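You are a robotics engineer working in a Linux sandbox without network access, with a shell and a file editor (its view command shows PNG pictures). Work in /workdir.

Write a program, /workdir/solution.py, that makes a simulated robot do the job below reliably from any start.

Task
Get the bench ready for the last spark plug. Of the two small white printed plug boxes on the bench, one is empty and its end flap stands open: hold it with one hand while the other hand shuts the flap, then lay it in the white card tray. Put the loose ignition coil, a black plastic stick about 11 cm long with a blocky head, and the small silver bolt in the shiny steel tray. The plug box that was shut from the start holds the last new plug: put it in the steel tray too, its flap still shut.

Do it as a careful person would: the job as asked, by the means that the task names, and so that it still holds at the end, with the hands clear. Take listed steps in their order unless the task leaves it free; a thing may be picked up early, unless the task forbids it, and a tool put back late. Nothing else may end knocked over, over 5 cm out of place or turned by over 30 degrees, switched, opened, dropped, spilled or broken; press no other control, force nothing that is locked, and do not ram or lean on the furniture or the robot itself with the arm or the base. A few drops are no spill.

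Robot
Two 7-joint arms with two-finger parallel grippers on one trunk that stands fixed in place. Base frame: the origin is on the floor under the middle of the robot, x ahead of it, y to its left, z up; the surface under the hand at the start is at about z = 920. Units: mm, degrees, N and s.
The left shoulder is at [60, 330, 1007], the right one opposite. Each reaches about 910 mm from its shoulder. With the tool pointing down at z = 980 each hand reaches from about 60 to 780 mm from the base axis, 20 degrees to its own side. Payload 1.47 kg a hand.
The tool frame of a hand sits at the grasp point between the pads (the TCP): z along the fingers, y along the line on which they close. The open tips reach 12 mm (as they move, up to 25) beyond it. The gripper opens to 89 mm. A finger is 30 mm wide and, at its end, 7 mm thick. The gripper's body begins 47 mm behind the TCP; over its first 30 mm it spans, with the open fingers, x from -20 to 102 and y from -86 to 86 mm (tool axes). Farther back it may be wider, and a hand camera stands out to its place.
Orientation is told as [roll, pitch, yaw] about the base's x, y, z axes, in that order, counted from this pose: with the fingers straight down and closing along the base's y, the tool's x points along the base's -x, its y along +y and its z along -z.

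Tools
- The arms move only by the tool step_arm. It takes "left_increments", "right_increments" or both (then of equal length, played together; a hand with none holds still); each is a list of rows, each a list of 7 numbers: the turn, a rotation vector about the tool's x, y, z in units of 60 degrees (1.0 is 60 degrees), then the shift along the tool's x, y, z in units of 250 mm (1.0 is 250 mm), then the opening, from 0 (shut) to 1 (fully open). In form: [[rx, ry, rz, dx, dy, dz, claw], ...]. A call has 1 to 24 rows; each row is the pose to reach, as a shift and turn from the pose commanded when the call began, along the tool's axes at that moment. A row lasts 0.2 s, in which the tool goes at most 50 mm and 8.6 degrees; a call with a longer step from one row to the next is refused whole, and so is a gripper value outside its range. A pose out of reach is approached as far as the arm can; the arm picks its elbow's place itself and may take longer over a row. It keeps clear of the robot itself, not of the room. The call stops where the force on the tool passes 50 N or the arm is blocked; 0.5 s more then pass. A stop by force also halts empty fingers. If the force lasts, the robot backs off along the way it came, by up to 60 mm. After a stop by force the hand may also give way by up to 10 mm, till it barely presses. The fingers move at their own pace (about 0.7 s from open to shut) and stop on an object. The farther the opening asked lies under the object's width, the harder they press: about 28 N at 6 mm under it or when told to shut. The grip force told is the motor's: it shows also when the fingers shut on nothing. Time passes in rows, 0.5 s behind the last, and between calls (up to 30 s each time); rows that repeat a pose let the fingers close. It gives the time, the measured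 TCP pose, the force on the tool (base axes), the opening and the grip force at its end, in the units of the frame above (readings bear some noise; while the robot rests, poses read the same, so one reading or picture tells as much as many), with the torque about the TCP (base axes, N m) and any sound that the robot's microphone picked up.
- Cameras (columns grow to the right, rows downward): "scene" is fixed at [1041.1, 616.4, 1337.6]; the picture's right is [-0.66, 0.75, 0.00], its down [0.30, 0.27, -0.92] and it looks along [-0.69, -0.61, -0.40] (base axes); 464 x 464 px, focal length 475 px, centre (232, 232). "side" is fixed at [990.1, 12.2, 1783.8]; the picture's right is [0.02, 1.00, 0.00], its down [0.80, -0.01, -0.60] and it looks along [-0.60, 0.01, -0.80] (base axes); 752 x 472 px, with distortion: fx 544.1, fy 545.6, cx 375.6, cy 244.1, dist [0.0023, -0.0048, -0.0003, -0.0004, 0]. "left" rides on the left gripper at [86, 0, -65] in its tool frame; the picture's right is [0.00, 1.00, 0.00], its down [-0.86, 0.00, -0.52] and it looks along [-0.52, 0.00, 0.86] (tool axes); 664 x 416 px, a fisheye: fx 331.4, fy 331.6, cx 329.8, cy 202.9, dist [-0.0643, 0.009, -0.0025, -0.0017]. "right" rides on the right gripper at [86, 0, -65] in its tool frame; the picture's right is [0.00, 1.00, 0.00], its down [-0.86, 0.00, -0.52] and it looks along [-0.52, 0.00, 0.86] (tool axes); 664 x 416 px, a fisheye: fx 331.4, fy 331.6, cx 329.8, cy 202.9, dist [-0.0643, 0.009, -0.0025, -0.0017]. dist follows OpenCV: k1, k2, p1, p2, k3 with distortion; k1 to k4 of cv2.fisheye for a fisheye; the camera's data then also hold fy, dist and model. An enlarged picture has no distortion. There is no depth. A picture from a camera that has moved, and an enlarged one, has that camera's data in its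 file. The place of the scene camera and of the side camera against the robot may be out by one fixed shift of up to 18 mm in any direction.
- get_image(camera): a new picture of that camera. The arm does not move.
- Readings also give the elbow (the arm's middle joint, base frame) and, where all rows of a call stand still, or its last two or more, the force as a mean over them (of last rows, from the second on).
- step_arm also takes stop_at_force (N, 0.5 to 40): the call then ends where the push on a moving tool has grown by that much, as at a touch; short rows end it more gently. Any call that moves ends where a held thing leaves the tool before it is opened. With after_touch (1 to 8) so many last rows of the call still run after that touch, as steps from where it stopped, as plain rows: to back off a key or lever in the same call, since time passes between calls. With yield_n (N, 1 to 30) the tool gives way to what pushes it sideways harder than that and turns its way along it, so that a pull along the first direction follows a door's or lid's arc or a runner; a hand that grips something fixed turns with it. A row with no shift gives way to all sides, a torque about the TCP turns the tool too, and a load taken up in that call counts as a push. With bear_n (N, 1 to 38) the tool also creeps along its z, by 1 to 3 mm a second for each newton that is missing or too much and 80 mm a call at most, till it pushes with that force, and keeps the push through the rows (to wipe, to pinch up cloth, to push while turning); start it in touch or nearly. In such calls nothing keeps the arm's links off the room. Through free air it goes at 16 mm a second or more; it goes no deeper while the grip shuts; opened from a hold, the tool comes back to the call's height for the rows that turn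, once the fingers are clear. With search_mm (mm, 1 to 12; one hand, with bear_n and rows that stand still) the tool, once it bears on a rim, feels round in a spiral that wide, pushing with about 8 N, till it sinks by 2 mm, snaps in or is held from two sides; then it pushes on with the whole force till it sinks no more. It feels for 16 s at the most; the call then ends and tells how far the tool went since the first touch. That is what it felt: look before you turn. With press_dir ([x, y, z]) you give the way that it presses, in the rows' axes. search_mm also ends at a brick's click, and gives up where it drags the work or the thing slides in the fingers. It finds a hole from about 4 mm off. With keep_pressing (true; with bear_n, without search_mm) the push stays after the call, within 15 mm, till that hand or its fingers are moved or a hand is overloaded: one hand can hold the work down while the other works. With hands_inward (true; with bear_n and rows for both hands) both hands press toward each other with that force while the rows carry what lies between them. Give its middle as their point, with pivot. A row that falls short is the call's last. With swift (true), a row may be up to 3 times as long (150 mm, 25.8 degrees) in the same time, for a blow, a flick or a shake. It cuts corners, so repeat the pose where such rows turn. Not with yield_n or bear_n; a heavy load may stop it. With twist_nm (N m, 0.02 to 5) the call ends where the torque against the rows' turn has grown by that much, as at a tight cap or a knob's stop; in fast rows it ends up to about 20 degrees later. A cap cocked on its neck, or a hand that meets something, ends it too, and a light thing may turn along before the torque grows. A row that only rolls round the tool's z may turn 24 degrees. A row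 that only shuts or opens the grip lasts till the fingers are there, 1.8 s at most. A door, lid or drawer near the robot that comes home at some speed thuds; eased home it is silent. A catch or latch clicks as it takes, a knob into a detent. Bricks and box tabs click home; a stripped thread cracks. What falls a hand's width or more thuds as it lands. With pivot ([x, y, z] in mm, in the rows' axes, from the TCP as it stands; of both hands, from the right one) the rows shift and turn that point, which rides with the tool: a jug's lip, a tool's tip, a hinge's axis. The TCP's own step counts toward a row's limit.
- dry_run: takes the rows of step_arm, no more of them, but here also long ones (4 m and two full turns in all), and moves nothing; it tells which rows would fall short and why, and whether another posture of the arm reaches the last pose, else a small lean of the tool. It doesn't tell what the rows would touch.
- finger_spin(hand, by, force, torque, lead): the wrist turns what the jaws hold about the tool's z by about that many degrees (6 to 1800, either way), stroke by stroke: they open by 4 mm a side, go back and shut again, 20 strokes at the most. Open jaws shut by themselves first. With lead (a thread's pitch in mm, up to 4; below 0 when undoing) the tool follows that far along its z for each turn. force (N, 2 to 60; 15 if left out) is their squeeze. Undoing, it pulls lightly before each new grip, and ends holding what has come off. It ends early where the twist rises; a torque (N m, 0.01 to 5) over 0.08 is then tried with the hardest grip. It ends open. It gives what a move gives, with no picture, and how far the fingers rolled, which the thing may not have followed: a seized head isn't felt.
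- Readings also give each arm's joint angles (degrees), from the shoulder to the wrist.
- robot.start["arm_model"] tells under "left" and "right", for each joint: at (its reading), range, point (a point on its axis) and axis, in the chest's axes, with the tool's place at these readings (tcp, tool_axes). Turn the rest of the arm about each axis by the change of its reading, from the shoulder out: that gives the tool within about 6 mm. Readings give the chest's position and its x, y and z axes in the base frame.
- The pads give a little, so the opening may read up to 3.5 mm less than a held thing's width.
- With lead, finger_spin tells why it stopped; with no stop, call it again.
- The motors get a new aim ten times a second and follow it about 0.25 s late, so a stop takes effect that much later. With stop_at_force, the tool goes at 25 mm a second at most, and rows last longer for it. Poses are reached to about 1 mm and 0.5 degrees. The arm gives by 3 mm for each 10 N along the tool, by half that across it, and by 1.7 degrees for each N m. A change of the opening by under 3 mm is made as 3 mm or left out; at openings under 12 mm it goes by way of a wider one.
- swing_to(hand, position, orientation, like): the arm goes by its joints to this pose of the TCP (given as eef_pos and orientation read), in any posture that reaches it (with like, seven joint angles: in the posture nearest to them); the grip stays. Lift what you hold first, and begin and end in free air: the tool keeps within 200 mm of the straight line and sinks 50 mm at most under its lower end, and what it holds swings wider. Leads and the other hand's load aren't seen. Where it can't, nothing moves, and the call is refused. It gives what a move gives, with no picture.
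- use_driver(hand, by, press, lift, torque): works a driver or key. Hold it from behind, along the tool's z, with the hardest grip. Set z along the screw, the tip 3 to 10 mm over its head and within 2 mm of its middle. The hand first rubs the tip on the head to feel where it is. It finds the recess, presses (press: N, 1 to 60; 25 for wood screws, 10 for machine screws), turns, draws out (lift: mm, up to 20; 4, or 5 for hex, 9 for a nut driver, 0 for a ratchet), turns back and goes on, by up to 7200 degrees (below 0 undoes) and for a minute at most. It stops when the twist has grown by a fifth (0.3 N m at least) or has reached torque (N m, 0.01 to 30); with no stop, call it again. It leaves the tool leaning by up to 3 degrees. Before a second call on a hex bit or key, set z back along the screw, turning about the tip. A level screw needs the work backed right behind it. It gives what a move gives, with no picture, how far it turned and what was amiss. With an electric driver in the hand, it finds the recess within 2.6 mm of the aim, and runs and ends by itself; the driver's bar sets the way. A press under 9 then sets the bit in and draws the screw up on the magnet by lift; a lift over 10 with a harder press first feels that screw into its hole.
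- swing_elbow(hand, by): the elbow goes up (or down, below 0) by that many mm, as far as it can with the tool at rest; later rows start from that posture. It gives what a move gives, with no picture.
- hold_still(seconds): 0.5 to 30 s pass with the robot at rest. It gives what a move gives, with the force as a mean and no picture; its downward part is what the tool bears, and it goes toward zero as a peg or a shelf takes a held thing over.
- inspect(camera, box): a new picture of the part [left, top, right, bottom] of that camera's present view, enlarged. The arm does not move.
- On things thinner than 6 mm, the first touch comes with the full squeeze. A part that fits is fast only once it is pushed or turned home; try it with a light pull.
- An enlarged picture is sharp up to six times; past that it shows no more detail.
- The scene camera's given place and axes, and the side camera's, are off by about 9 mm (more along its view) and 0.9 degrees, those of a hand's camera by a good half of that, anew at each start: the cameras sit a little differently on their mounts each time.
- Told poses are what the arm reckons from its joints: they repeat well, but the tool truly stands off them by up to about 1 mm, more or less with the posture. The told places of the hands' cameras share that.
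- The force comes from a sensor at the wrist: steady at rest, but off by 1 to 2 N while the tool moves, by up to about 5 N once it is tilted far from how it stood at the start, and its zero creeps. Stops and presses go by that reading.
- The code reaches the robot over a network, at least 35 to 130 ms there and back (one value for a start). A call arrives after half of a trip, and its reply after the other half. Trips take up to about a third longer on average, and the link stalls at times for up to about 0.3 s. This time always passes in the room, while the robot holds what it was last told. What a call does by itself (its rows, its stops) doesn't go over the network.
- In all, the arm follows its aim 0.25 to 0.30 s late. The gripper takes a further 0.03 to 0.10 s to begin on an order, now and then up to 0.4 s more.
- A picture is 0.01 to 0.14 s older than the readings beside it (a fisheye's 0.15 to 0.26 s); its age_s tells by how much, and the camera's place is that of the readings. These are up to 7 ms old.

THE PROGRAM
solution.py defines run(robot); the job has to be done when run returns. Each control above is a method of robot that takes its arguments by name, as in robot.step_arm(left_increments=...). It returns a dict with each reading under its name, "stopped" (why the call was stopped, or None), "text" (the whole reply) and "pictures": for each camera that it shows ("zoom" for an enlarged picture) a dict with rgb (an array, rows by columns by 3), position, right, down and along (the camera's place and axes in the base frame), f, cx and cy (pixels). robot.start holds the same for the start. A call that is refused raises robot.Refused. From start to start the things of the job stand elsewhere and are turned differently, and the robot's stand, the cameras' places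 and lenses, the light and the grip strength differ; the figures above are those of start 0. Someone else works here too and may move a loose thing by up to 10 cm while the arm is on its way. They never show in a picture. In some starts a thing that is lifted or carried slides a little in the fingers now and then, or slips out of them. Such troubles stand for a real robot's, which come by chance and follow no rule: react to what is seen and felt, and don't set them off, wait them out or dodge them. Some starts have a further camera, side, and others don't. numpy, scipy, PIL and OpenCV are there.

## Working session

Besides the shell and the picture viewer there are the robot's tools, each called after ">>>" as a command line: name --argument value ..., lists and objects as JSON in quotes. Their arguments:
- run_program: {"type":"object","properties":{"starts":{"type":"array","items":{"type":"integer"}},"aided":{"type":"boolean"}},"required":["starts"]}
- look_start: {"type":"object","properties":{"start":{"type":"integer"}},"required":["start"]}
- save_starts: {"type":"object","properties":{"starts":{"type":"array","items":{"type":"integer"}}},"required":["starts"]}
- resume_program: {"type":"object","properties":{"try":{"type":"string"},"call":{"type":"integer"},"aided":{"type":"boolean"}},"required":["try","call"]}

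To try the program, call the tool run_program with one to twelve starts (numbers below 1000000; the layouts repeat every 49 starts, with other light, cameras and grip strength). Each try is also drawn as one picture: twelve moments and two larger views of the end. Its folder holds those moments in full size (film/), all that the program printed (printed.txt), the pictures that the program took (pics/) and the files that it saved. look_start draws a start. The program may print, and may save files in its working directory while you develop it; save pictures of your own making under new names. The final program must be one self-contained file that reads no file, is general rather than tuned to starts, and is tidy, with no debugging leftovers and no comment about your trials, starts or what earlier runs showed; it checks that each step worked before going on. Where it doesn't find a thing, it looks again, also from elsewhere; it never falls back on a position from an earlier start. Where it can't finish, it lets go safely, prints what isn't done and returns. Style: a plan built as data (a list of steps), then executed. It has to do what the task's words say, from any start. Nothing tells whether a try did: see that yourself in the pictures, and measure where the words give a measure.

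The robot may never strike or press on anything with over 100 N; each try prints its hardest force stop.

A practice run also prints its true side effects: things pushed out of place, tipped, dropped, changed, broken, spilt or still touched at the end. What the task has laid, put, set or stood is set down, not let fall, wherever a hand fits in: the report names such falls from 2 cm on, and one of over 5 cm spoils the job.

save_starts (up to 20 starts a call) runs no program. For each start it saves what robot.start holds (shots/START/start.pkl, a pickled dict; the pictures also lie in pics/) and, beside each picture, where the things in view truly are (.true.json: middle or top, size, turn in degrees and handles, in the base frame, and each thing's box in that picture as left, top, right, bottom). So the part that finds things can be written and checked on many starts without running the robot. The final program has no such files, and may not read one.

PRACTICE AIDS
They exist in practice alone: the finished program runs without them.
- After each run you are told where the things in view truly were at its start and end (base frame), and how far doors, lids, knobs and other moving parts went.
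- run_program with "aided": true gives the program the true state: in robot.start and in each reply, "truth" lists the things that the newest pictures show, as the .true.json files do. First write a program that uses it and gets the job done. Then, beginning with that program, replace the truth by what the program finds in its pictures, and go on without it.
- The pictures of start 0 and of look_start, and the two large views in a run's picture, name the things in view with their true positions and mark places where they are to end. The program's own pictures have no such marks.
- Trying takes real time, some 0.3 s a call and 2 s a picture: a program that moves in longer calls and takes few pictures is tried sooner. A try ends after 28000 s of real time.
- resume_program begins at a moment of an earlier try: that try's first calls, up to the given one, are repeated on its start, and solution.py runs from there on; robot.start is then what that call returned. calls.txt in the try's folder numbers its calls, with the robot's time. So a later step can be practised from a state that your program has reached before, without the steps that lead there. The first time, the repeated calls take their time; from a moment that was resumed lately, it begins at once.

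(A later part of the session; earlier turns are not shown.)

```bash
cd /workdir && cat src/60_job.py src/70_run.py
```

```text
# ---------------------------------------------------------------- what is known of the bench

SURVEY = [((540, 300), 90, 0), ((400, 220), 0, 28), ((660, 220), 0, 30), ((520, 170), -100, 0), ((370, 140), 90, 0)]
MOST_SURVEYS = 6
WANDER = 130.0


class Bench:
    """The things of the job, where they lie, and the views that show the room between them."""

    def __init__(self, arms):
        self.arms = arms
        self.things = {thing.name: thing for thing in (
            Thing("steel tray", (STEEL_TRAY,), wall=3.5),
            Thing("card tray", (CARD_TRAY,), wall=2.0),
            Thing("empty box", (OPEN_BOX,), BOX_WIDTH, 20, (-28, -35, -20, -8, 5, 20)),
            Thing("full box", (SHUT_BOX,), BOX_WIDTH, 19, (0, 10, -10, 20, -20, 30, -30), 0, (15, 21, 0)),
            Thing("coil", COILS, 21, 14, (3, 10, 16), -30, (-42, -23, 0)),
            Thing("bolt", (BOLT,), 12, 0, (-4, -12, 2), 0, (-48, 29, 90)))}
        self.backdrop, self.later_views, self.outline = [], [], None
        self.disproved = []

    def lying_things(self):
        loads = [arm.load for arm in self.arms]
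        return [thing for thing in self.things.values() if thing.pose is not None and thing not in loads]

    def trays_near(self, thing, pose, distance=0.0):
        return [tray for tray in self.lying_things()
                if tray.wall and not thing.wall and tray.depth(pose[:3, 3]) > -distance]

    def may_lie(self, thing, pose, tray=None):
        """Whether a place is on the bench, within reach and not that of another thing, but for a tray."""
        point = pose[:3, 3]
        return (cv2.pointPolygonTest(self.outline, WORK_AREA.cells(point).tolist(), True) > 5
                and min(np.linalg.norm(arm.shoulder - point) for arm in self.arms) < 920
                and (tray is None or tray.depth(point) > 12 - 0.3 * (thing.shape.reach - 15))
                and all(other.depth(point) < -3 for other in self.lying_things()
                        if other not in (thing, tray, *thing.contents)))

    def leave_out(self, views, things):
        for thing in things:
            views = [view.without(thing.body, 5.0) for view in views]
        return views

    def was_bare(self, thing, pose):
        """Whether the backdrop shows nothing but wood where a thing would lie."""
        return colour_evidence(clutter, best_views(self.backdrop, pose[:3, 3]), pose, thing.shape.inner) < 0.4

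    def take_survey(self, views):
        """Finds what is missing. Views in which all things of the job can be left out are kept as a backdrop."""
        self.outline = bench_outline(views)
        for thing in self.things.values():
            if thing.pose is None:
                self.identify(thing, views)
        if not any(thing.confirmed and thing.pose is None for thing in self.things.values()):
            self.backdrop, self.later_views = self.leave_out(views, self.lying_things()), []

    def identify(self, thing, views):
        """Picks a thing out in a survey, for a close look to confirm.

        A thing that was confirmed and has then gone missing cannot be what has lain elsewhere all along.
        """
        def allowed(pose):
            if known:
                return self.may_lie(thing, pose) and self.was_bare(thing, pose)
            return self.may_lie(thing, pose) and all(apart(pose, p) > 15 for t, p in self.disproved if t is thing)

        def rank(sighting):
            return 0.0006 * max(np.linalg.norm(sighting.pose[:2, 3]) - 750, 0) - sighting.merit

        known = thing.confirmed and not thing.wall
        shapes = (SHUT_BOX, OPEN_BOX) if thing.shapes[0] in BOXES and not known else thing.shapes
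        for sighting in sorted(search(shapes, views, WORK_AREA, 5, allowed), key=rank):
            shape = sighting.shape if known else true_shape(sighting, views)
            if shape in thing.shapes and sighting.merit > shape.least - (0.06 if thing.wall else 0.12):
                thing.confirmed |= bool(thing.wall)
                return self.note(thing, shape, sighting.pose)

    def turned_up(self, thing, views):
        """Sightings of a thing, near its place, on wood that the backdrop shows bare."""
        views = self.leave_out(views, [other for other in self.lying_things() if other not in (thing, *thing.contents)])
        sheet = Sheet.around(thing.pose[:3, 3], WANDER + thing.shape.reach, 1.2 if thing.shape.small else 2.0)
        sightings = search(thing.shapes, views, sheet, 3,
                           lambda pose: self.may_lie(thing, pose) and self.was_bare(thing, pose))
        return [sighting for sighting in sightings if sighting.fair and self.was_bare(thing, sighting.pose)
                and (sighting.in_view or thing.fell_at is not None)]

    def spot(self, thing, views):
        """Finds a thing in new views, where it was or on the wood near there. Tells whether it did.

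        What was laid in a tray may be lost in the glare; it counts as there unless it clearly shows outside.
        """
        on_wood = not self.trays_near(thing, thing.pose)
        expected = levelled(thing.pose, BENCH + TRAY_FLOOR * (not on_wood) + thing.shape.rest)
        still, sightings = fit(thing.shape, views, expected, (6, 6, 7), on_wood=on_wood), self.turned_up(thing, views)
        if any(thing in tray.contents for tray in self.things.values()):
            sightings = ([sighting for sighting in sightings if sighting.sure and sighting.match > 0.55]
                         or [judge(thing.shape, views, expected, on_wood)])
        elif on_wood and (still.sure or thing.confirmed and still.in_view and still.match > 0.6):
            sightings.append(still)
        elif not thing.confirmed:
            sightings = [sighting for sighting in sightings if sighting.sure]
        if sightings:
            best = max(sightings, key=lambda s: s.match - 0.0005 * apart(s.pose, expected)
                       - 0.2 * (thing.confirmed and s.shape is not thing.shape))
            self.note(thing, best.shape, best.pose)
            thing.confirmed = True
        return bool(sightings)

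    def spot_in_trays(self, thing, views):
        """Finds a thing in a tray or on its rim, where it must be if it fell there. Tells whether it did."""
        last, leeway = (thing.pose, -10) if thing.fell_at is None else (thing.fell_at, 25)
        sightings, floor = [], BENCH + TRAY_FLOOR
        for tray in self.trays_near(thing, last, 40):
            found = search(thing.shapes, self.leave_out(views, [c for c in tray.contents if c is not thing]),
                           Sheet.around(tray.pose[:3, 3], 130, 1.5), 5,
                           lambda pose: self.may_lie(thing, pose, tray), floor)
            sightings += [sighting for sighting in found if sighting.sure]
        for tray in self.trays_near(thing, last, leeway):
            inward = unit(tray.pose[:3, 3] - last[:3, 3]) * max(22 - tray.depth(last[:3, 3]), 0)
            inside = levelled(shifted(last, inward), floor + thing.shape.rest)
            sighting = fit(thing.shape, views, inside, (12, 12, 15), on_wood=False)
            sightings += [sighting] * bool(thing.shape.small or sighting.merit > 0)
        if sightings:
            best = max(sightings, key=lambda s: s.merit - 0.002 * apart(s.pose, last))
            self.note(thing, best.shape, best.pose)
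        return bool(sightings)

    def note(self, thing, shape, pose):
        """Takes a pose for a thing's place. A tray takes its contents along; a thing may be in a tray."""
        if thing.pose is not None and (thing.wall or shape is SHUT_BOX):
            pose = pose @ lying(0, 0, 0, 180 * (angle_between(pose, thing.pose) > 90))
        for content in thing.contents:
            content.pose = pose @ inverse(thing.pose) @ content.pose
        thing.shape, thing.pose = shape, pose
        self.unlist(thing)
        for tray in self.trays_near(thing, pose):
            if tray.has_room_for(thing):
                tray.contents.append(thing)

    def unlist(self, thing):
        for tray in self.things.values():
            tray.contents = [content for content in tray.contents if content is not thing]

    def forget(self, thing):
        self.disproved = self.disproved[-3:] + [(thing, thing.pose)] * (not thing.wall)
        self.unlist(thing)
        thing.pose, thing.contents = None, []

    def room_around(self, thing):
        return self.room(Sheet.around(thing.pose[:3, 3], 150, 1.5), thing)

    def room(self, sheet, thing):
        """The free room on the bench and in the trays, but for one thing."""
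        views = self.leave_out(self.backdrop + self.later_views, [thing] * (thing in self.lying_things()))
        room, points = Room.seen(views, sheet), sheet.points(BENCH)
        for other in self.lying_things():
            near = np.linalg.norm(points - other.pose[:3, 3], axis=-1) < other.shape.reach + 40
            if other in self.trays_near(thing, thing.pose):
                room.distances[near] = other.floor_room(points[near], thing)
            elif other is not thing:
                room.distances[near] = np.minimum(room.distances[near], -other.depth(points[near]))
        return room


# ---------------------------------------------------------------- the skills

class Job:
    """The skills that the plan calls on, and the goals that they reach."""

    def __init__(self, robot):
        self.link = Link(robot)
        self.right, self.left = self.arms = [Arm(self.link, name) for name in HANDS]
        self.bench = Bench(self.arms)
        self.first_views = {arm: arm.view() for arm in self.arms}
        self.surveys, self.missed, self.reviewed, self.failed_folds = 0, None, False, Counter()

    def other(self, arm):
        return self.left if arm is self.right else self.right

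    def eye(self, arm):
        """The arm whose camera serves an arm: its own, unless that alone is dazzled."""
        return self.other(arm) if arm.dazzled and not self.other(arm).dazzled else arm

    def nearest_arm(self, thing):
        return min(self.arms, key=lambda arm: np.linalg.norm(arm.shoulder - thing.pose[:3, 3]))

    def holder(self, thing):
        return next((arm for arm in self.arms if arm.load is thing), None)

    # ------------------------------------------------------------ looking

    def visit(self, arm, pose):
        """Takes an empty hand, wide open, to a pose in free air, with the other arm out of its way."""
        self.other(arm).park()
        arm.rise()
        arm.set_gap(FULL_GAP)
        arm.swing(pose)

    def survey(self):
        """Looks over the whole bench with both hands, each time from other places, and finds what is missing."""
        self.recover()
        views = {arm: [] for arm in self.arms}
        offset = 30 * np.array([np.sin(2 * self.surveys), np.sin(3 * self.surveys)])
        self.surveys += 1
        for near, (place, yaw, lean) in product((self.left, self.right), SURVEY):
            arm, point = self.eye(near), np.r_[(place + offset) * (1, near.side), BENCH]
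            pose = frame(point + 300 * Z, facing(yaw * near.side, lean))
            if arm is not near:
                pose = arm.lookout(point, facing(heading(arm.outward(point)) + 180 * (yaw == 0)), BENCH + 280)
            if arm.posture(pose) is not None:
                self.visit(arm, pose)
                views[arm].append(arm.look())
        while self.first_views:
            arm, first = self.first_views.popitem()
            arm.mount_error = calibrate(views[arm] + [first], arm.mount_error)
        self.bench.take_survey(views[self.left] + views[self.right])

    def know(self, *things):
        for thing in things:
            if thing.pose is None and self.surveys < MOST_SURVEYS:
                self.survey()
            if thing.pose is None:
                raise Trouble(f"the {thing.name} is not to be seen on the bench")

    def look(self, arm):
        """A new view of the bench, without what the hand holds."""
        view = arm.look()
        if arm.load:
            return view.without(arm.load_body(), 5.0)
        if arm.pose[2, 3] > LOOKOUT_HEIGHT - 20:
            self.bench.later_views = self.bench.later_views[-1:] + [view]
        return view

    def sight(self, arm, thing):
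        """Makes sure of where a thing is; if need be from higher up and from other sides, once the hand is empty."""
        point, views = thing.pose[:3, 3], []
        arm, yaws = self.eye(arm), (None if self.eye(arm) is arm else 30, 0, 75, -75)
        for yaw in yaws:
            if yaw is not None:
                axes = facing(heading(arm.outward(point)) + yaw)
                self.visit(arm, arm.lookout(point + 60 * axes[:, 0], axes, BENCH + 240))
            views.append(self.look(arm))
            for tray in self.bench.trays_near(thing, thing.pose, 40):
                self.bench.spot(tray, views[-1:])
            if self.bench.spot(thing, views[-1:]):
                return views[-1]
            if arm.load:
                arm.trusted, self.missed = False, thing
                raise Trouble(f"the {thing.name} is not where it was")
        if not (self.bench.spot(thing, views[1:]) or self.bench.spot_in_trays(thing, views[1:])):
            self.bench.forget(thing)
            raise Trouble(f"the {thing.name} is no longer where it was")
        return views[-1]

    def confirm(self, arm, thing):
        """Takes a last look at a thing before the hand goes down, if its own camera is of use.

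        If a thing moves a second time as a load comes near, it may be the load that hangs low and pushes it.
        """
        before = thing.pose
        if self.eye(arm) is arm:
            self.sight(arm, thing)
        if difference(before, thing.pose) > 20:
            arm.surprises += 1
            arm.trusted &= arm.surprises < 2
            raise Trouble(f"the {thing.name} is no longer where it was")

    def follow_up(self, arm):
        """Raises an empty hand, and sees where what it last held has come to lie."""
        arm.rise()
        thing, arm.released = arm.released, None
        if thing:
            arm.set_gap(FULL_GAP)
            self.sight(arm, thing)

    # ------------------------------------------------------------ taking and laying

    def approach(self, thing, onward):
        """Chooses a grasp, and brings its hand to where it looks down on the thing."""
        grasp = best_grasp(self.arms, thing, self.bench.room_around(thing), onward)
        arm = grasp.arm
        lookout = arm.lookout(placed(thing.pose, grasp.along * X), grasp.hover()[:3, :3])
        if difference(arm.pose, lookout) > 40 or arm.asked < FULL_GAP:
            self.visit(arm, lookout)
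        return grasp

    def take(self, thing, onward):
        """Picks a thing up, looking at it anew on the way, with the hold that serves best for what follows."""
        self.sight(self.approach(thing, onward).arm, thing)
        grasp, room = self.approach(thing, onward), self.bench.room_around(thing)
        if thing.draws < 3 and (grasp.crowding(room) + 10 * thing.misses > 25 or room.at(thing.body).min() < -2):
            self.draw_clear(grasp.arm, thing, way_out(thing, room))
            raise Trouble(f"the {thing.name} had first to be drawn clear of what lies by it")
        grasp.arm.glide(grasp.hover(), grasp.opening)
        self.confirm(grasp.arm, thing)
        grasp.arm.set_gap(grasp.opening)
        thing.misses += 1
        self.grip(grasp)
        thing.misses = thing.draws = 0
        return grasp.arm

    def draw_clear(self, arm, thing, shift):
        """Presses the shut finger tips lightly on a thing and slides it along, unless they have met a rim instead."""
        top = placed(thing.pose, thing.shape.top * Z) + 10 * unit(shift)
        high = arm.lookout(top, facing(heading(shift)), BENCH + 110)
        low = frame(top - (tip_reach(0) - 6) * high[:3, 2], high[:3, :3])
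        arm.set_gap(0)
        arm.carry(high)
        arm.released, thing.misses, thing.draws = thing, 0, thing.draws + 1
        touched = arm.play(line(high, low, 2.5), feel=3)
        if touched and not (thing.shape.small and arm.pose[2, 3] > low[2, 3] + 13):
            arm.play(line(arm.pose, shifted(arm.pose, shift), 4), bear_n=6)
            self.bench.note(thing, thing.shape, shifted(thing.pose, shift))
        self.follow_up(arm)

    def grip(self, grasp):
        arm, thing, hover, low = grasp.arm, grasp.thing, grasp.hover(), grasp.pose(grasp.opening)
        if difference(arm.pose, hover) > 6:
            arm.carry(hover)
        touched = arm.play(line(arm.pose, hover, 4) + line(hover, low, 4.5), feel=7)
        if touched and arm.pose[2, 3] > low[2, 3] + 3:
            raise Trouble(f"the fingers met something above the {thing.name}")
        raised = (arm.pose[2, 3] - low[2, 3] + 1.5) * Z * touched
        gaps = np.arange(thing.width + 2, grasp.opening - 2, 4)[::-1].tolist()
        arm.play([shifted(grasp.pose(gap), raised) for gap in gaps], gaps)
        arm.set_gap(thing.squeeze)
        self.bench.unlist(thing)
        self.reviewed = False
        arm.load, arm.held, arm.trusted, arm.surprises = thing, grasp.held(), True, 0
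        arm.check_load()
        if arm.read("finger_gap") > thing.width + 2.5:
            arm.let_go()
            arm.set_gap(grasp.opening)
            raise Trouble(f"the fingers hold something wider than the {thing.name}")
        arm.glide(hovering(arm.pose, thing.width), stride=12)

    def set_down(self, arm, pose, leeway=16.0):
        """Lowers the load till it touches, at most the leeway too high; lets it go and sees where it lies."""
        thing, hover, near, beyond = arm.load, arm.above(pose, Z), shifted(pose, 8 * Z), shifted(pose, -9 * Z)
        if difference(arm.pose, hover) > 3:
            arm.carry(hover)
        touched = arm.play(line(arm.pose, near, 3.5) + line(near, beyond, 1.4), feel=4)
        if arm.pose[2, 3] > pose[2, 3] + leeway:
            arm.trusted = False
            arm.glide(hover, stride=12)
            raise Trouble(f"the {thing.name} met something on its way down")
        rest = shifted(arm.pose, 0.5 * Z * touched)
        arm.let_go()
        self.bench.note(thing, thing.shape, thing.pose)
        arm.play([rest] * 3, thing.width + RELEASE_PLAY)
        arm.glide(hover, stride=10)
        self.follow_up(arm)

    def put_aside(self, arm, taker):
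        """Lays the load on a free part of the bench, from where an arm can take it anew, or else straight down."""
        thing, shunned = arm.load, []
        thing.detour *= 3
        self.other(arm).park()
        for _ in range(3):
            site = Site.on_bench(thing, self.bench.room(WORK_AREA, thing), arm, taker, shunned)
            cost, pose = site.best(arm, arm.held)
            if cost == np.inf:
                break
            shunned.append(pose @ arm.held)
            try:
                return self.set_down(arm, pose, 16 if arm.trusted else 50)
            except Trouble:
                if not arm.load:
                    raise
        self.set_down(arm, shifted(arm.pose, (BENCH - arm.load_body()[:, 2].min()) * Z), np.inf)

    def recover(self, *kept):
        """Brings empty hands up into free air, and lays down what is not needed or not held as was thought."""
        for arm in self.arms:
            if not arm.load:
                self.follow_up(arm)
        for arm in self.arms:
            if arm.load and not (arm.load in kept and arm.trusted):
                self.put_aside(arm, arm)
        missed, self.missed = self.missed, None
        if missed:
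            self.sight(self.nearest_arm(missed), missed)

    # ------------------------------------------------------------ the steps of the plan

    def put(self, thing, tray):
        """Puts a thing in a tray, or on the bench nearer to it if no one hold reaches both."""
        self.know(thing, tray)
        site = Site.in_tray(thing, tray)
        arm = self.holder(thing) or self.take(thing, lambda arm, held: site.best(arm, held)[0])
        cost, pose = Site.in_tray(thing, tray).best(arm, arm.held)
        if cost > thing.detour + 3:
            return self.put_aside(arm, self.nearest_arm(tray))
        self.other(arm).park()
        place = inverse(tray.pose) @ pose @ arm.held
        arm.carry(arm.above(pose, Z))
        self.confirm(arm, tray)
        self.set_down(arm, tray.pose @ place @ inverse(arm.held))

    def shut_flap(self, box, tray):
        """One hand holds the box by its far end while the other folds the flap down and presses it home."""
        def onward(arm, held):
            return arm.strain(flap_work_pose(arm, held)) + site.best(arm, held)[0] if frees_flap(held) else np.inf

        self.know(box, tray)
        if not self.holder(box) and (box.fell_at is not None or self.failed_folds):
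            self.find_hinge(box)
        site = Site.in_tray(box, tray)
        holder = self.holder(box) or self.take(box, onward)
        pusher = self.other(holder)
        work = clear_flap_work_pose(holder, pusher, self.bench.room(WORK_AREA, box))
        if work is None or not frees_flap(holder.held):
            return self.put_aside(holder, holder)
        pusher.park()
        holder.carry(work)
        pusher.set_gap(0)
        pusher.swing(work @ holder.held @ flap_watch_pose(holder))
        if not pusher.dazzled:
            self.measure_hold(holder, self.watch(holder, pusher))
        self.fold(holder, pusher)
        view, pose = self.watch(holder, pusher), holder.pose @ holder.held
        pusher.park()
        if not self.link.clicks or mouth_evidence(view, pose) > 0.5:
            self.failed_folds[box.shape] += 1
            holder.trusted = False
            raise Trouble("the flap has not clicked home")
        box.shapes, box.shape = (SHUT_BOX,), SHUT_BOX

    def find_hinge(self, box):
        """Looks from three sides how a box lies that may have rolled. A way that has failed counts for less."""
        def likelihood(sighting):
            return (sighting.match + 0.5 * flap_evidence(sighting.shape, views, sighting.pose)
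                    - 0.15 * self.failed_folds[sighting.shape])

        arm, views = self.eye(self.nearest_arm(box)), []
        for yaw in (-100, 0, 100):
            self.visit(arm, arm.lookout(box.pose[:3, 3], facing(heading(arm.outward(box.pose[:3, 3])) + yaw, -10)))
            views.append(arm.look())
        self.bench.spot(box, views)
        best = max((fit(shape, views, box.pose @ lying(0, 0, 0, yaw), (22, 5, 7))
                    for shape, yaw in product(OPEN_BOXES, (0, 180))), key=likelihood)
        box.shapes = (best.shape,)
        self.bench.note(box, best.shape, best.pose)

    def measure_hold(self, holder, view):
        """Corrects the pose of the box between the fingers, if a view shows that it has slid."""
        shape, held, pose = holder.load.shape, holder.held, holder.pose @ holder.held
        sighting = max((fit(shape, [view], shifted(pose, -sunk * Z), (14, 8, 15), HELD_FREEDOMS, on_wood=False)
                        for sunk in (0, 16)), key=lambda sighting: sighting.match)
        if sighting.match > max(judge(shape, [view], pose, False).match + 0.03, 0.55):
            holder.held = inverse(holder.pose) @ sighting.pose
        if inverse(holder.held)[2, 3] > inverse(held)[2, 3] + 12:
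            holder.trusted = False
            raise Trouble("the box has slid half out of the fingers")

    def watch(self, holder, pusher):
        """The pusher's view of the held box, without the hand that holds it."""
        view = pusher.look()
        holder.check_load()
        for spans in jaw_blocks(BOX_WIDTH):
            view = view.without(placed(holder.pose, block(*spans, 15)), 1.0)
        return view

    def fold(self, holder, pusher):
        """Sweeps the shut finger tips round the hinge, presses the flap home and backs off."""
        box, roll, watch_pose = holder.pose @ holder.held, holder.load.shape.roll, pusher.pose
        arc = [box @ folding_pose(on_flap(angle, 17), roll) for angle in range(170, 19, -15)]
        clear, ready, home = (box @ folding_pose(HINGE + offset, roll)
                              for offset in ((45, 0, 45), (15, 0, 40), (-6, 0, -17)))
        pusher.play(line(watch_pose, clear, 20) + line(clear, ready))
        pusher.check_arrival(ready)
        holder.check_load()
        try:
            if not pusher.play(line(pusher.pose, arc[0], 5) + arc[1:], feel=8):
                pusher.play(line(pusher.pose, home, 1.2), feel=5)
        finally:
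            back = shifted(pusher.pose, 25 * box[:3, 0])
            pusher.play(line(pusher.pose, back, 10) + line(back, clear) + line(clear, watch_pose))

    def review(self, *trays):
        """Looks into the trays once more; what has got out of one is noted where it lies."""
        self.know(*trays)
        for tray in trays:
            arm, point = self.eye(self.nearest_arm(tray)), tray.pose[:3, 3]
            self.visit(arm, arm.lookout(point, facing(heading(arm.outward(point)) + 90 * arm.side)))
            view = self.sight(arm, tray)
            for thing in list(tray.contents):
                self.bench.spot(thing, [view])
        self.reviewed = True

    def clear_hands(self):
        for arm in self.arms:
            arm.park()

    # ------------------------------------------------------------ their goals

    def has_surveyed(self):
        return self.bench.outline is not None

    def flap_is_shut(self, box, _tray):
        return box.shape is SHUT_BOX

    def lies_in(self, thing, tray):
        """A long thing that fell into its tray is to be laid there anew, as long as the fingers can get at it."""
        relaid = thing.fell_at is None or thing.shape.small or thing.misses + thing.draws > 2
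        return thing in tray.contents and relaid

    def has_reviewed(self, *_trays):
        return self.reviewed

    def hands_are_clear(self):
        return all(not arm.load and difference(arm.pose, arm.rest) < 12 for arm in self.arms)


# ---------------------------------------------------------------- the plan

@dataclass(frozen=True)
class Step:
    """A skill, the goal that it is to reach, and the things that both concern."""
    words: str
    skill: callable
    goal: callable
    names: tuple = ()

    def things(self, job):
        return [job.bench.things[name] for name in self.names]

    def is_done(self, job):
        return self.goal(job, *self.things(job))

    def attempt(self, job):
        try:
            job.recover(*self.things(job))
            if not self.is_done(job):
                self.skill(job, *self.things(job))
        except (Trouble, ValueError, LookupError, cv2.error) as trouble:
            print(f"Trying to {self.words}: {trouble}.")


PLAN = [
    Step("look over the bench", Job.survey, Job.has_surveyed),
    Step("shut the flap of the empty box", Job.shut_flap, Job.flap_is_shut, ("empty box", "card tray")),
    Step("lay the empty box in the card tray", Job.put, Job.lies_in, ("empty box", "card tray")),
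    Step("put the coil in the steel tray", Job.put, Job.lies_in, ("coil", "steel tray")),
    Step("put the bolt in the steel tray", Job.put, Job.lies_in, ("bolt", "steel tray")),
    Step("put the full box in the steel tray", Job.put, Job.lies_in, ("full box", "steel tray")),
    Step("look into the trays once more", Job.review, Job.has_reviewed, ("steel tray", "card tray")),
    Step("take the hands clear", Job.clear_hands, Job.hands_are_clear),
]
ATTEMPTS = 12


def run(robot):
    """Always works at the first step whose goal is not reached, so a step that comes undone is done again."""
    job, attempts = Job(robot), Counter()
    while step := next((step for step in PLAN if attempts[step] < ATTEMPTS and not step.is_done(job)), None):
        attempts[step] += 1
        step.attempt(job)
    undone = [step.words for step in PLAN if not step.is_done(job)]
    print("Not done: " + "; ".join(undone) + "." if undone else "The bench is ready.")
```

```bash
cd /workdir && cat src/10_view.py src/20_shapes.py
```

```text
# ---------------------------------------------------------------- pictures

@dataclass
class Sheet:
    """A level grid of cells: rows run along y, columns along x."""
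    x: float
    y: float
    columns: int
    rows: int
    cell: float

    @classmethod
    def around(cls, point, reach, cell):
        count = 2 * int(reach / cell) + 1
        return cls(point[0] - count // 2 * cell, point[1] - count // 2 * cell, count, count, cell)

    def points(self, z):
        columns, rows = np.meshgrid(np.arange(self.columns), np.arange(self.rows))
        return self.point(columns, rows, z)

    def point(self, column, row, z):
        x, y = self.x + column * self.cell, self.y + row * self.cell
        return np.stack([x, y, np.full_like(x, z, dtype=float)], -1)

    def cells(self, points):
        return (np.asarray(points)[..., :2] - (self.x, self.y)) / self.cell


def sample(image, pixels, outside=0.0):
    """The image's values at pixels that lie between its grid points."""
    spots = np.asarray(pixels, np.float32).reshape(-1, 2)
    count = len(spots)
    grid = np.resize(spots, (count // 1024 + 1, np.clip(count, 1, 1024), 2))
    values = cv2.remap(image, grid, None, cv2.INTER_LINEAR, borderValue=(outside,) * 4)
    return values.reshape(-1, *image.shape[2:])[:count].reshape(*np.shape(pixels)[:-1], *image.shape[2:])


def blurred(image, sigma):
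    return cv2.GaussianBlur(image, (0, 0), sigma)


class View:
    """One picture of a hand's fisheye camera, with the geometry that it was taken with."""

    def __init__(self, picture, tool, gap, mount_error):
        self.rgb = np.asarray(picture["rgb"], np.float32)
        self.told = frame(picture["position"], np.c_[picture["right"], picture["down"], picture["along"]])
        self.focal = np.array([picture["f"], picture.get("fy", picture["f"])])
        self.centre = np.array([picture["cx"], picture["cy"]])
        self.bend = picture["dist"]
        self.tool, self.gap = tool, gap
        self.correct(mount_error)
        self.tone = self.tones()

    def correct(self, mount_error):
        """Takes the camera's true place on its mount into account."""
        self.pose = self.told @ mount_error
        self.eye = self.pose[:3, 3]
        self.clear = self.unhidden()

    def pixels(self, points):
        local = (np.asarray(points, float) - self.eye) @ self.pose[:3, :3]
        off = np.maximum(np.linalg.norm(local[..., :2], axis=-1, keepdims=True), 1e-9)
        return self.centre + self.focal * local[..., :2] / off * self.bent(np.arctan2(off, local[..., 2:]))

    def bent(self, angle):
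        square = np.minimum(angle, 1.3) ** 2
        k1, k2, k3, k4 = self.bend
        return angle * (1 + square * (k1 + square * (k2 + square * (k3 + square * k4))))

    def unhidden(self):
        """1 where the picture shows the room rather than the hand or the lens's rim."""
        rows, columns = np.indices(self.rgb.shape[:2])
        mask = (np.hypot(columns - self.centre[0], rows - self.centre[1]) < 0.475 * rows.shape[1]).astype(np.uint8)
        for spans in jaw_blocks(self.gap):
            cv2.fillConvexPoly(mask, self.silhouette(placed(self.tool, block(*spans, 15))), 0)
        return cv2.erode(mask, np.ones((7, 7), np.uint8), borderValue=0).astype(np.float32)

    def silhouette(self, points):
        return cv2.convexHull(np.clip(self.pixels(points), -9999, 9999).round().astype(np.int32))

    def without(self, points, margin=3.0):
        """This view, leaving out what a convex body and a margin around it cover."""
        view, outline = copy(self), self.silhouette(points)
        width = 2 * margin * self.focal[0] / np.linalg.norm(points.mean(0) - self.eye)
        view.clear = cv2.polylines(cv2.fillConvexPoly(self.clear.copy(), outline, 0), [outline], True, 0,
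                                   int(width) + 1)
        return view

    def over_bench(self, image):
        """An image's values all over the bench, each weighted by how well this view shows its place."""
        spots = block((250, 850), (-600, 600), (BENCH, BENCH), 8)
        return sample(image, self.pixels(spots)), self.shows(spots) * self.detail(spots)

    def is_dazzled(self):
        """Whether much of the bench is burnt out to white."""
        darkest, weights = self.over_bench(self.rgb.min(-1))
        return weights @ (darkest > 245) > 0.3 * weights.sum()

    def tones(self):
        """How much cooler (bluer) and how much lighter than the bench's wood each pixel is."""
        logs = np.log(blurred(self.rgb, 0.7) + 10)
        tone = np.dstack([logs[..., 2] - logs[..., 0], logs.mean(-1)])
        values, weights = self.over_bench(tone)
        order = np.argsort(values[:, 0])
        share = np.cumsum(weights[order]) / max(weights.sum(), 1e-9)
        wood = order[(share > 0.1) & (share < 0.7) & (weights[order] > 0)]
        return tone - (np.average(values[wood], 0, weights[wood]) if len(wood) else tone.mean((0, 1))).astype("f4")

    def detail(self, points):
        """Pixels to the square mm of a level surface at these points."""
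        rays = self.eye - points
        return self.focal[0] ** 2 * np.maximum(rays[..., 2], 1.0) / np.linalg.norm(rays, axis=-1) ** 3

    def shows(self, points):
        return sample(self.clear, self.pixels(points)) > 0.99

    def flat(self, sheet, z, image):
        """The picture laid out on a level plane, and where that is valid."""
        pixels = self.pixels(sheet.points(z))
        return sample(image, pixels), sample(self.clear, pixels) > 0.99


WORK_AREA = Sheet(150.0, -660.0, 440, 661, 2.0)


def grain_matches(views):
    """Pairs of bench points at which two views show the same patch of wood grain."""
    half, search = 16, 11
    grains = []
    for view in views:
        light, valid = view.flat(WORK_AREA, BENCH, view.tone[..., 1].copy())
        steep = np.linalg.norm(WORK_AREA.points(BENCH) - view.eye, axis=-1) < 1.7 * (view.eye[2] - BENCH)
        grains.append((np.tanh((blurred(light, 0.8) - blurred(light, 5.0)) / 0.06), valid & steep))
    matches = []
    for a, b in combinations(range(len(views)), 2):
        reach = half + search
        shared = cv2.erode((grains[a][1] & grains[b][1]).astype(np.uint8), np.ones((2 * reach + 1,) * 2, np.uint8),
                           borderValue=0)
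        for row, column in 12 * np.argwhere(shared[::12, ::12]):
            patch = grains[a][0][row - half:row + half + 1, column - half:column + half + 1]
            field = grains[b][0][row - reach:row + reach + 1, column - reach:column + reach + 1]
            score = cv2.matchTemplate(field, patch, cv2.TM_CCOEFF_NORMED)
            _, best, _, (u, v) = cv2.minMaxLoc(score)
            if best < 0.6 or not (0 < u < 2 * search and 0 < v < 2 * search):
                continue
            dv, du = np.gradient(score[v - 1:v + 2, u - 1:u + 2])
            mixed = (du[2, 1] - du[0, 1]) / 2
            curve = -np.array([[2 * (du[1, 2] - du[1, 1]), mixed], [mixed, 2 * (dv[2, 1] - dv[1, 1])]])
            if np.linalg.eigvalsh(curve)[0] < 0.004:
                continue
            slide = np.linalg.solve(curve, [du[1, 1], dv[1, 1]]) + (u - search, v - search)
            here = WORK_AREA.point(column, row, BENCH)
            there = WORK_AREA.point(column + slide[0], row + slide[1], BENCH)
            matches.append((a, b, placed(inverse(views[a].pose), here), placed(inverse(views[b].pose), there),
                            np.linalg.cholesky(curve / (1.05 - best)).T))
    return matches


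def calibrate(views, mount_error):
    """The error of the camera's mount that makes all views of the bench's grain agree."""
    for _ in range(2):
        matches = grain_matches(views)
        if len(matches) < 20:
            break
        first, second, rays_first, rays_second, weights = map(np.array, zip(*matches))
        told = np.array([view.told for view in views])

        def misfit(values):
            poses = told @ nudge(values)
            spots = []
            for index, rays in ((first, rays_first), (second, rays_second)):
                eyes, rays = poses[index, :3, 3], np.einsum("nij,nj->ni", poses[index, :3, :3], rays)
                spots.append((eyes + rays * (BENCH - eyes[:, 2:]) / rays[:, 2:])[:, :2])
            return np.r_[np.einsum("nij,nj->ni", weights, spots[0] - spots[1]).ravel(), values / (8, 8, 8, 1, 1, 1)]

        values = np.zeros(6)
        for loss, scale in (("soft_l1", 1.0), ("cauchy", 0.5)):
            values = least_squares(misfit, values, loss=loss, f_scale=scale).x
        mount_error = nudge(values)
        for view in views:
            view.correct(mount_error)
    return mount_error


# ---------------------------------------------------------------- what the things look like

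EDGE_TONE = np.float32([0.15, 0.3])


def ramp(values, start, end):
    return np.clip((values - start) / (end - start), 0, 1)


def plain(tone):
    """White, grey or black, as opposed to wood and to strong colours."""
    return ramp(tone[..., 0], 0.07, 0.2) * ramp(tone[..., 0], 1.2, 0.9)


def paper(tone):
    return ramp(tone[..., 0], 0.07, 0.2) * ramp(tone[..., 1], -0.35, 0.15)


def black(tone):
    return plain(tone + np.float32([0.07, 0])) * ramp(tone[..., 1], -0.1, -0.5)


def clutter(tone):
    """Anything but bare wood, which turns warmer in the shade."""
    cool, light = tone[..., 0], tone[..., 1]
    return np.maximum.reduce([ramp(cool, 0.13, 0.27), ramp(cool - 0.3 * light, -0.15, -0.27),
                              ramp(light, -0.9, -1.3) * ramp(cool, -0.15, 0.05)])


def edge(start, end, faces, radius=0.0, spacing=4.0):
    """Samples of an edge: place, direction, the normals of its two faces, and a radius if it is round."""
    start, end = np.array(start, float), np.array(end, float)
    count = max(int(np.linalg.norm(end - start) / spacing), 1)
    return [np.r_[start + (end - start) * (k + 0.5) / count, unit(end - start), *faces, radius] for k in range(count)]


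def cuboid_edges(xs, ys, zs, spacing=4.0):
    spans, samples = (xs, ys, zs), []
    for along, first, second in product(range(3), (0, 1), (0, 1)):
        a, b = (along + 1) % 3, (along + 2) % 3
        ends = np.zeros((2, 3))
        ends[:, along], ends[:, a], ends[:, b] = spans[along], spans[a][first], spans[b][second]
        samples += edge(*ends, (np.eye(3)[a] * (2 * first - 1), np.eye(3)[b] * (2 * second - 1)), 0, spacing)
    return samples


def rod_edges(start, end, radius, spacing=4.0):
    return [sample for side in (Y, -Y) for sample in edge(start * X, end * X, (side, 0 * side), radius, spacing)]


def rim_edges(outline, z):
    samples = []
    for start, end in zip(outline, np.roll(outline, -1, 0)):
        along = np.r_[end - start, 0]
        samples += edge(np.r_[start, z], np.r_[end, z], (Z, unit(np.cross(along, Z))), spacing=6.0)
    return samples


def rounded(half_length, half_width, radius):
    """The outline of a rectangle with round corners, anticlockwise."""
    angles = np.radians([quarter + step for quarter in range(0, 360, 90) for step in (0.1, 30, 60, 89.9)])
    ways = np.c_[np.cos(angles), np.sin(angles)]
    return np.sign(ways) * (half_length - radius, half_width - radius) + radius * ways


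def mirrored_outline(upper):
    """The outline of a thing that is alike on both sides, from the points of one side, tip first."""
    upper = np.array(upper, float)
    return np.r_[upper, upper[::-1] * (1, -1)]


@dataclass(eq=False)
class Shape:
    """What a thing looks like as it lies.

    Its frame is `rest` above what it lies on and `top` under its highest part; the outline shows best at `level`.
    `marks` are pairs of points of which the first is bluer. A sighting counts from the merit `least` on, and
    `wary` weighs the signs that the outline is only part of something larger. An open box has its flap at the
    angle `flap`, and is turned about its length by `roll` from having the hinge on top.
    """
    rest: float
    top: float
    level: float
    outline: np.ndarray
    colour: callable
    edges: list
    least: float
    wary: float
    marks: tuple = ()
    two_ended: bool = True
    flap: float = 0.0
    roll: float = 0.0

    def __post_init__(self):
        self.edges = np.array(self.edges)
        self.reach = np.linalg.norm(self.outline, axis=1).max()
        self.length = np.ptp(self.outline[:, 0])
        self.middle = frame((self.outline[:, 0].min() + self.length / 2) * X)
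        self.margin = min(9.0, 0.4 * self.reach)
        self.small = self.reach < 30
        surround = 18.0 if self.small else self.margin
        spots = block((-1, 1), (-1, 1), (0, 0), 0.035) * (self.reach + surround) + Z * self.level
        depth = self.depth(spots)
        self.inner = spots[depth > 0.2 * self.margin]
        ring = spots[(depth < -0.3 * self.margin) & (depth > -surround)]
        beyond = block((0.3 * self.margin, min(0.7 * self.reach, 24)), (-1, 1), (0, 0), 1) * (1, 0.5 * self.margin, 1)
        self.around = [ring[ring[:, 1] > 0], ring[ring[:, 1] < 0],
                       (self.outline[:, 0].max(), 0, self.level) + beyond,
                       (self.outline[:, 0].min(), 0, self.level) - beyond]
        rim = np.concatenate([np.linspace(a, b, int(np.linalg.norm(b - a) / 6) + 1, endpoint=False)
                              for a, b in zip(self.outline, np.roll(self.outline, -1, 0))])
        self.body = np.concatenate([np.c_[rim, np.full(len(rim), z)] for z in (-self.rest, self.top)])

    def depth(self, points):
        """How far inside the outline points lie, seen from above; negative outside."""
        start, run = self.outline, np.roll(self.outline, -1, 0) - self.outline
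        offset = np.asarray(points)[..., None, :2] - start
        along = np.clip((offset * run).sum(-1) / (run * run).sum(-1), 0, 1)
        distance = np.linalg.norm(offset - along[..., None] * run, axis=-1).min(-1)
        crossing = (offset[..., 1] < 0) != (offset[..., 1] < run[:, 1])
        side = (offset[..., 0] * run[:, 1] - offset[..., 1] * run[:, 0]) * run[:, 1] < 0
        return np.where((crossing & side).sum(-1) % 2, distance, -distance)


BOX_WIDTH = 25
HINGE = np.array([51.0, 0.0, 12.5])
FLAP_LENGTH = 25.0
FLAP_OPEN = 130.0


def on_flap(angle, along, across=0.0):
    """A point of the flap in the box's frame; the flap hangs from the hinge at 0 and is level at 90."""
    return HINGE + along * np.array([np.sin(np.radians(angle)), 0, -np.cos(np.radians(angle))]) + across * Y


def flap_edges(angle, roll=0):
    corners = [turn(X, roll) @ on_flap(angle, along, across) for along, across in
               ((2, -12.5), (FLAP_LENGTH, -12.5), (FLAP_LENGTH, 12.5), (2, 12.5))]
    return [sample for a, b in zip(corners, corners[1:]) for sample in edge(a, b, (Z, 0 * Z), spacing=2.5)]


def flap_face(angle):
    return np.array([on_flap(angle, along, across) for along, across in product((10, 14, 18, 22), (-9, -3, 3, 9))])


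def box_shape(flap=0, roll=0):
    """A plug box. Its top has a green band at the far end and a blue digit by the flap; so has one side, while
    the print on the other side runs the opposite way and the bottom is blank.
    """
    edges, marks = cuboid_edges((-50, 50.5), (-12.5, 12.5), (-12.5, 12.5)), ()
    if roll != 180:
        face = lying(0, 0, 12.5, 180 * (roll == 90))
        band, digit = block((-48.5, -42), (-9, 9), (0, 0), 6.5), block((44.5, 44.5), (-8, 9), (0, 0), 3.5)
        blank = np.r_[block((-38, -37.5), (-9, 9), (0, 0), 6.5), digit - 8 * X]
        marks = placed(face, np.r_[band, digit]), placed(face, blank)
        edges += edge(*placed(face, [(-40, -12, 0), (-40, 12, 0)]), (Z, Z))
    x, y, _ = on_flap(flap, FLAP_LENGTH)[[0, 2, 1]]
    outline = mirrored_outline([(x if flap and roll % 180 == 0 else 50.5, 12.5), (-50, 12.5)])
    if roll % 180:
        outline = np.r_[[(50.5, 10), (x + 1, y - 1), (x - 1, y + 1), (48, 12.5)], outline[1:]] * (1, -np.sign(roll))
    shape = Shape(12.5, 12.5, 12.5, outline, paper, edges + flap_edges(flap, roll) * bool(flap), 0.44, 0.4, marks,
                  flap=flap, roll=roll)
    if flap:
        shape.body = np.r_[shape.body, [turn(X, roll) @ on_flap(flap, FLAP_LENGTH, y) for y in (-12.5, 12.5)]]
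    return shape


def coil_shape(side):
    """The coil, whose mounting tab sticks out to one side (1 or -1) of its head."""
    plain_side = [(54, 10.5), (-17, 10.5), (-17, 15), (-43, 15), (-43, 5), (-54, 5)]
    tab_side = plain_side[:3] + [(-31, 15), (-31, 33), (-38, 33), (-38, 15)] + plain_side[3:]
    outline = np.r_[np.array(tab_side) * (1, side), np.array(plain_side[::-1]) * (1, -side)]
    edges = (cuboid_edges((-43, -17), (-15, 15), (-12, 12)) + rod_edges(-12, 52, 10.7, 3.0)
             + cuboid_edges((-53, -46), (-5, 5), (-4, 4)) + edge((55, -7, 0), (55, 7, 0), (X, 0 * X), spacing=2.0))
    tab = block((-36, -33), (22 * side, 30 * side), (2, 2), 3)
    return Shape(12.0, 13.0, 2.0, outline, black, edges, 0.58, 0.6, (tab, tab * (1, -1, 1)))


SHUT_BOX, OPEN_BOX = box_shape(), box_shape(FLAP_OPEN)
OPEN_BOXES = OPEN_BOX, box_shape(FLAP_OPEN, 90), box_shape(FLAP_OPEN, -90), box_shape(88, 180)
BOXES = SHUT_BOX, *OPEN_BOXES
COILS = coil_shape(1), coil_shape(-1)
BOLT = Shape(4.5, 7.0, 0.0, mirrored_outline([(13.5, 3), (-7, 3), (-7, 5.5), (-14.5, 4.5)]), plain,
             rod_edges(-6, 13, 3.0, 2.0) + rod_edges(-14, -10, 4.5, 1.3) + rod_edges(-9, -7.5, 5.9, 0.7)
             + edge((13.8, -2, 0), (13.8, 2, 0), (X, 0 * X), spacing=1.0)
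             + edge((-14.7, -3, 0), (-14.7, 3, 0), (-X, 0 * X), spacing=1.5), 0.42, 1.2)
CARD_TRAY = Shape(0.0, 30.0, 30.0, rounded(70, 45, 1), plain, cuboid_edges((-70, 70), (-45, 45), (0, 30), 7.0),
                  0.36, 0.3, two_ended=False)
STEEL_TRAY = Shape(0.0, 25.0, 24.5, rounded(74.5, 54.5, 16), plain,
                   rim_edges(rounded(74.5, 54.5, 16), 24.5) + rim_edges(rounded(72, 52, 13.5), 24.5),
                   0.48, 0.2, two_ended=False)
```

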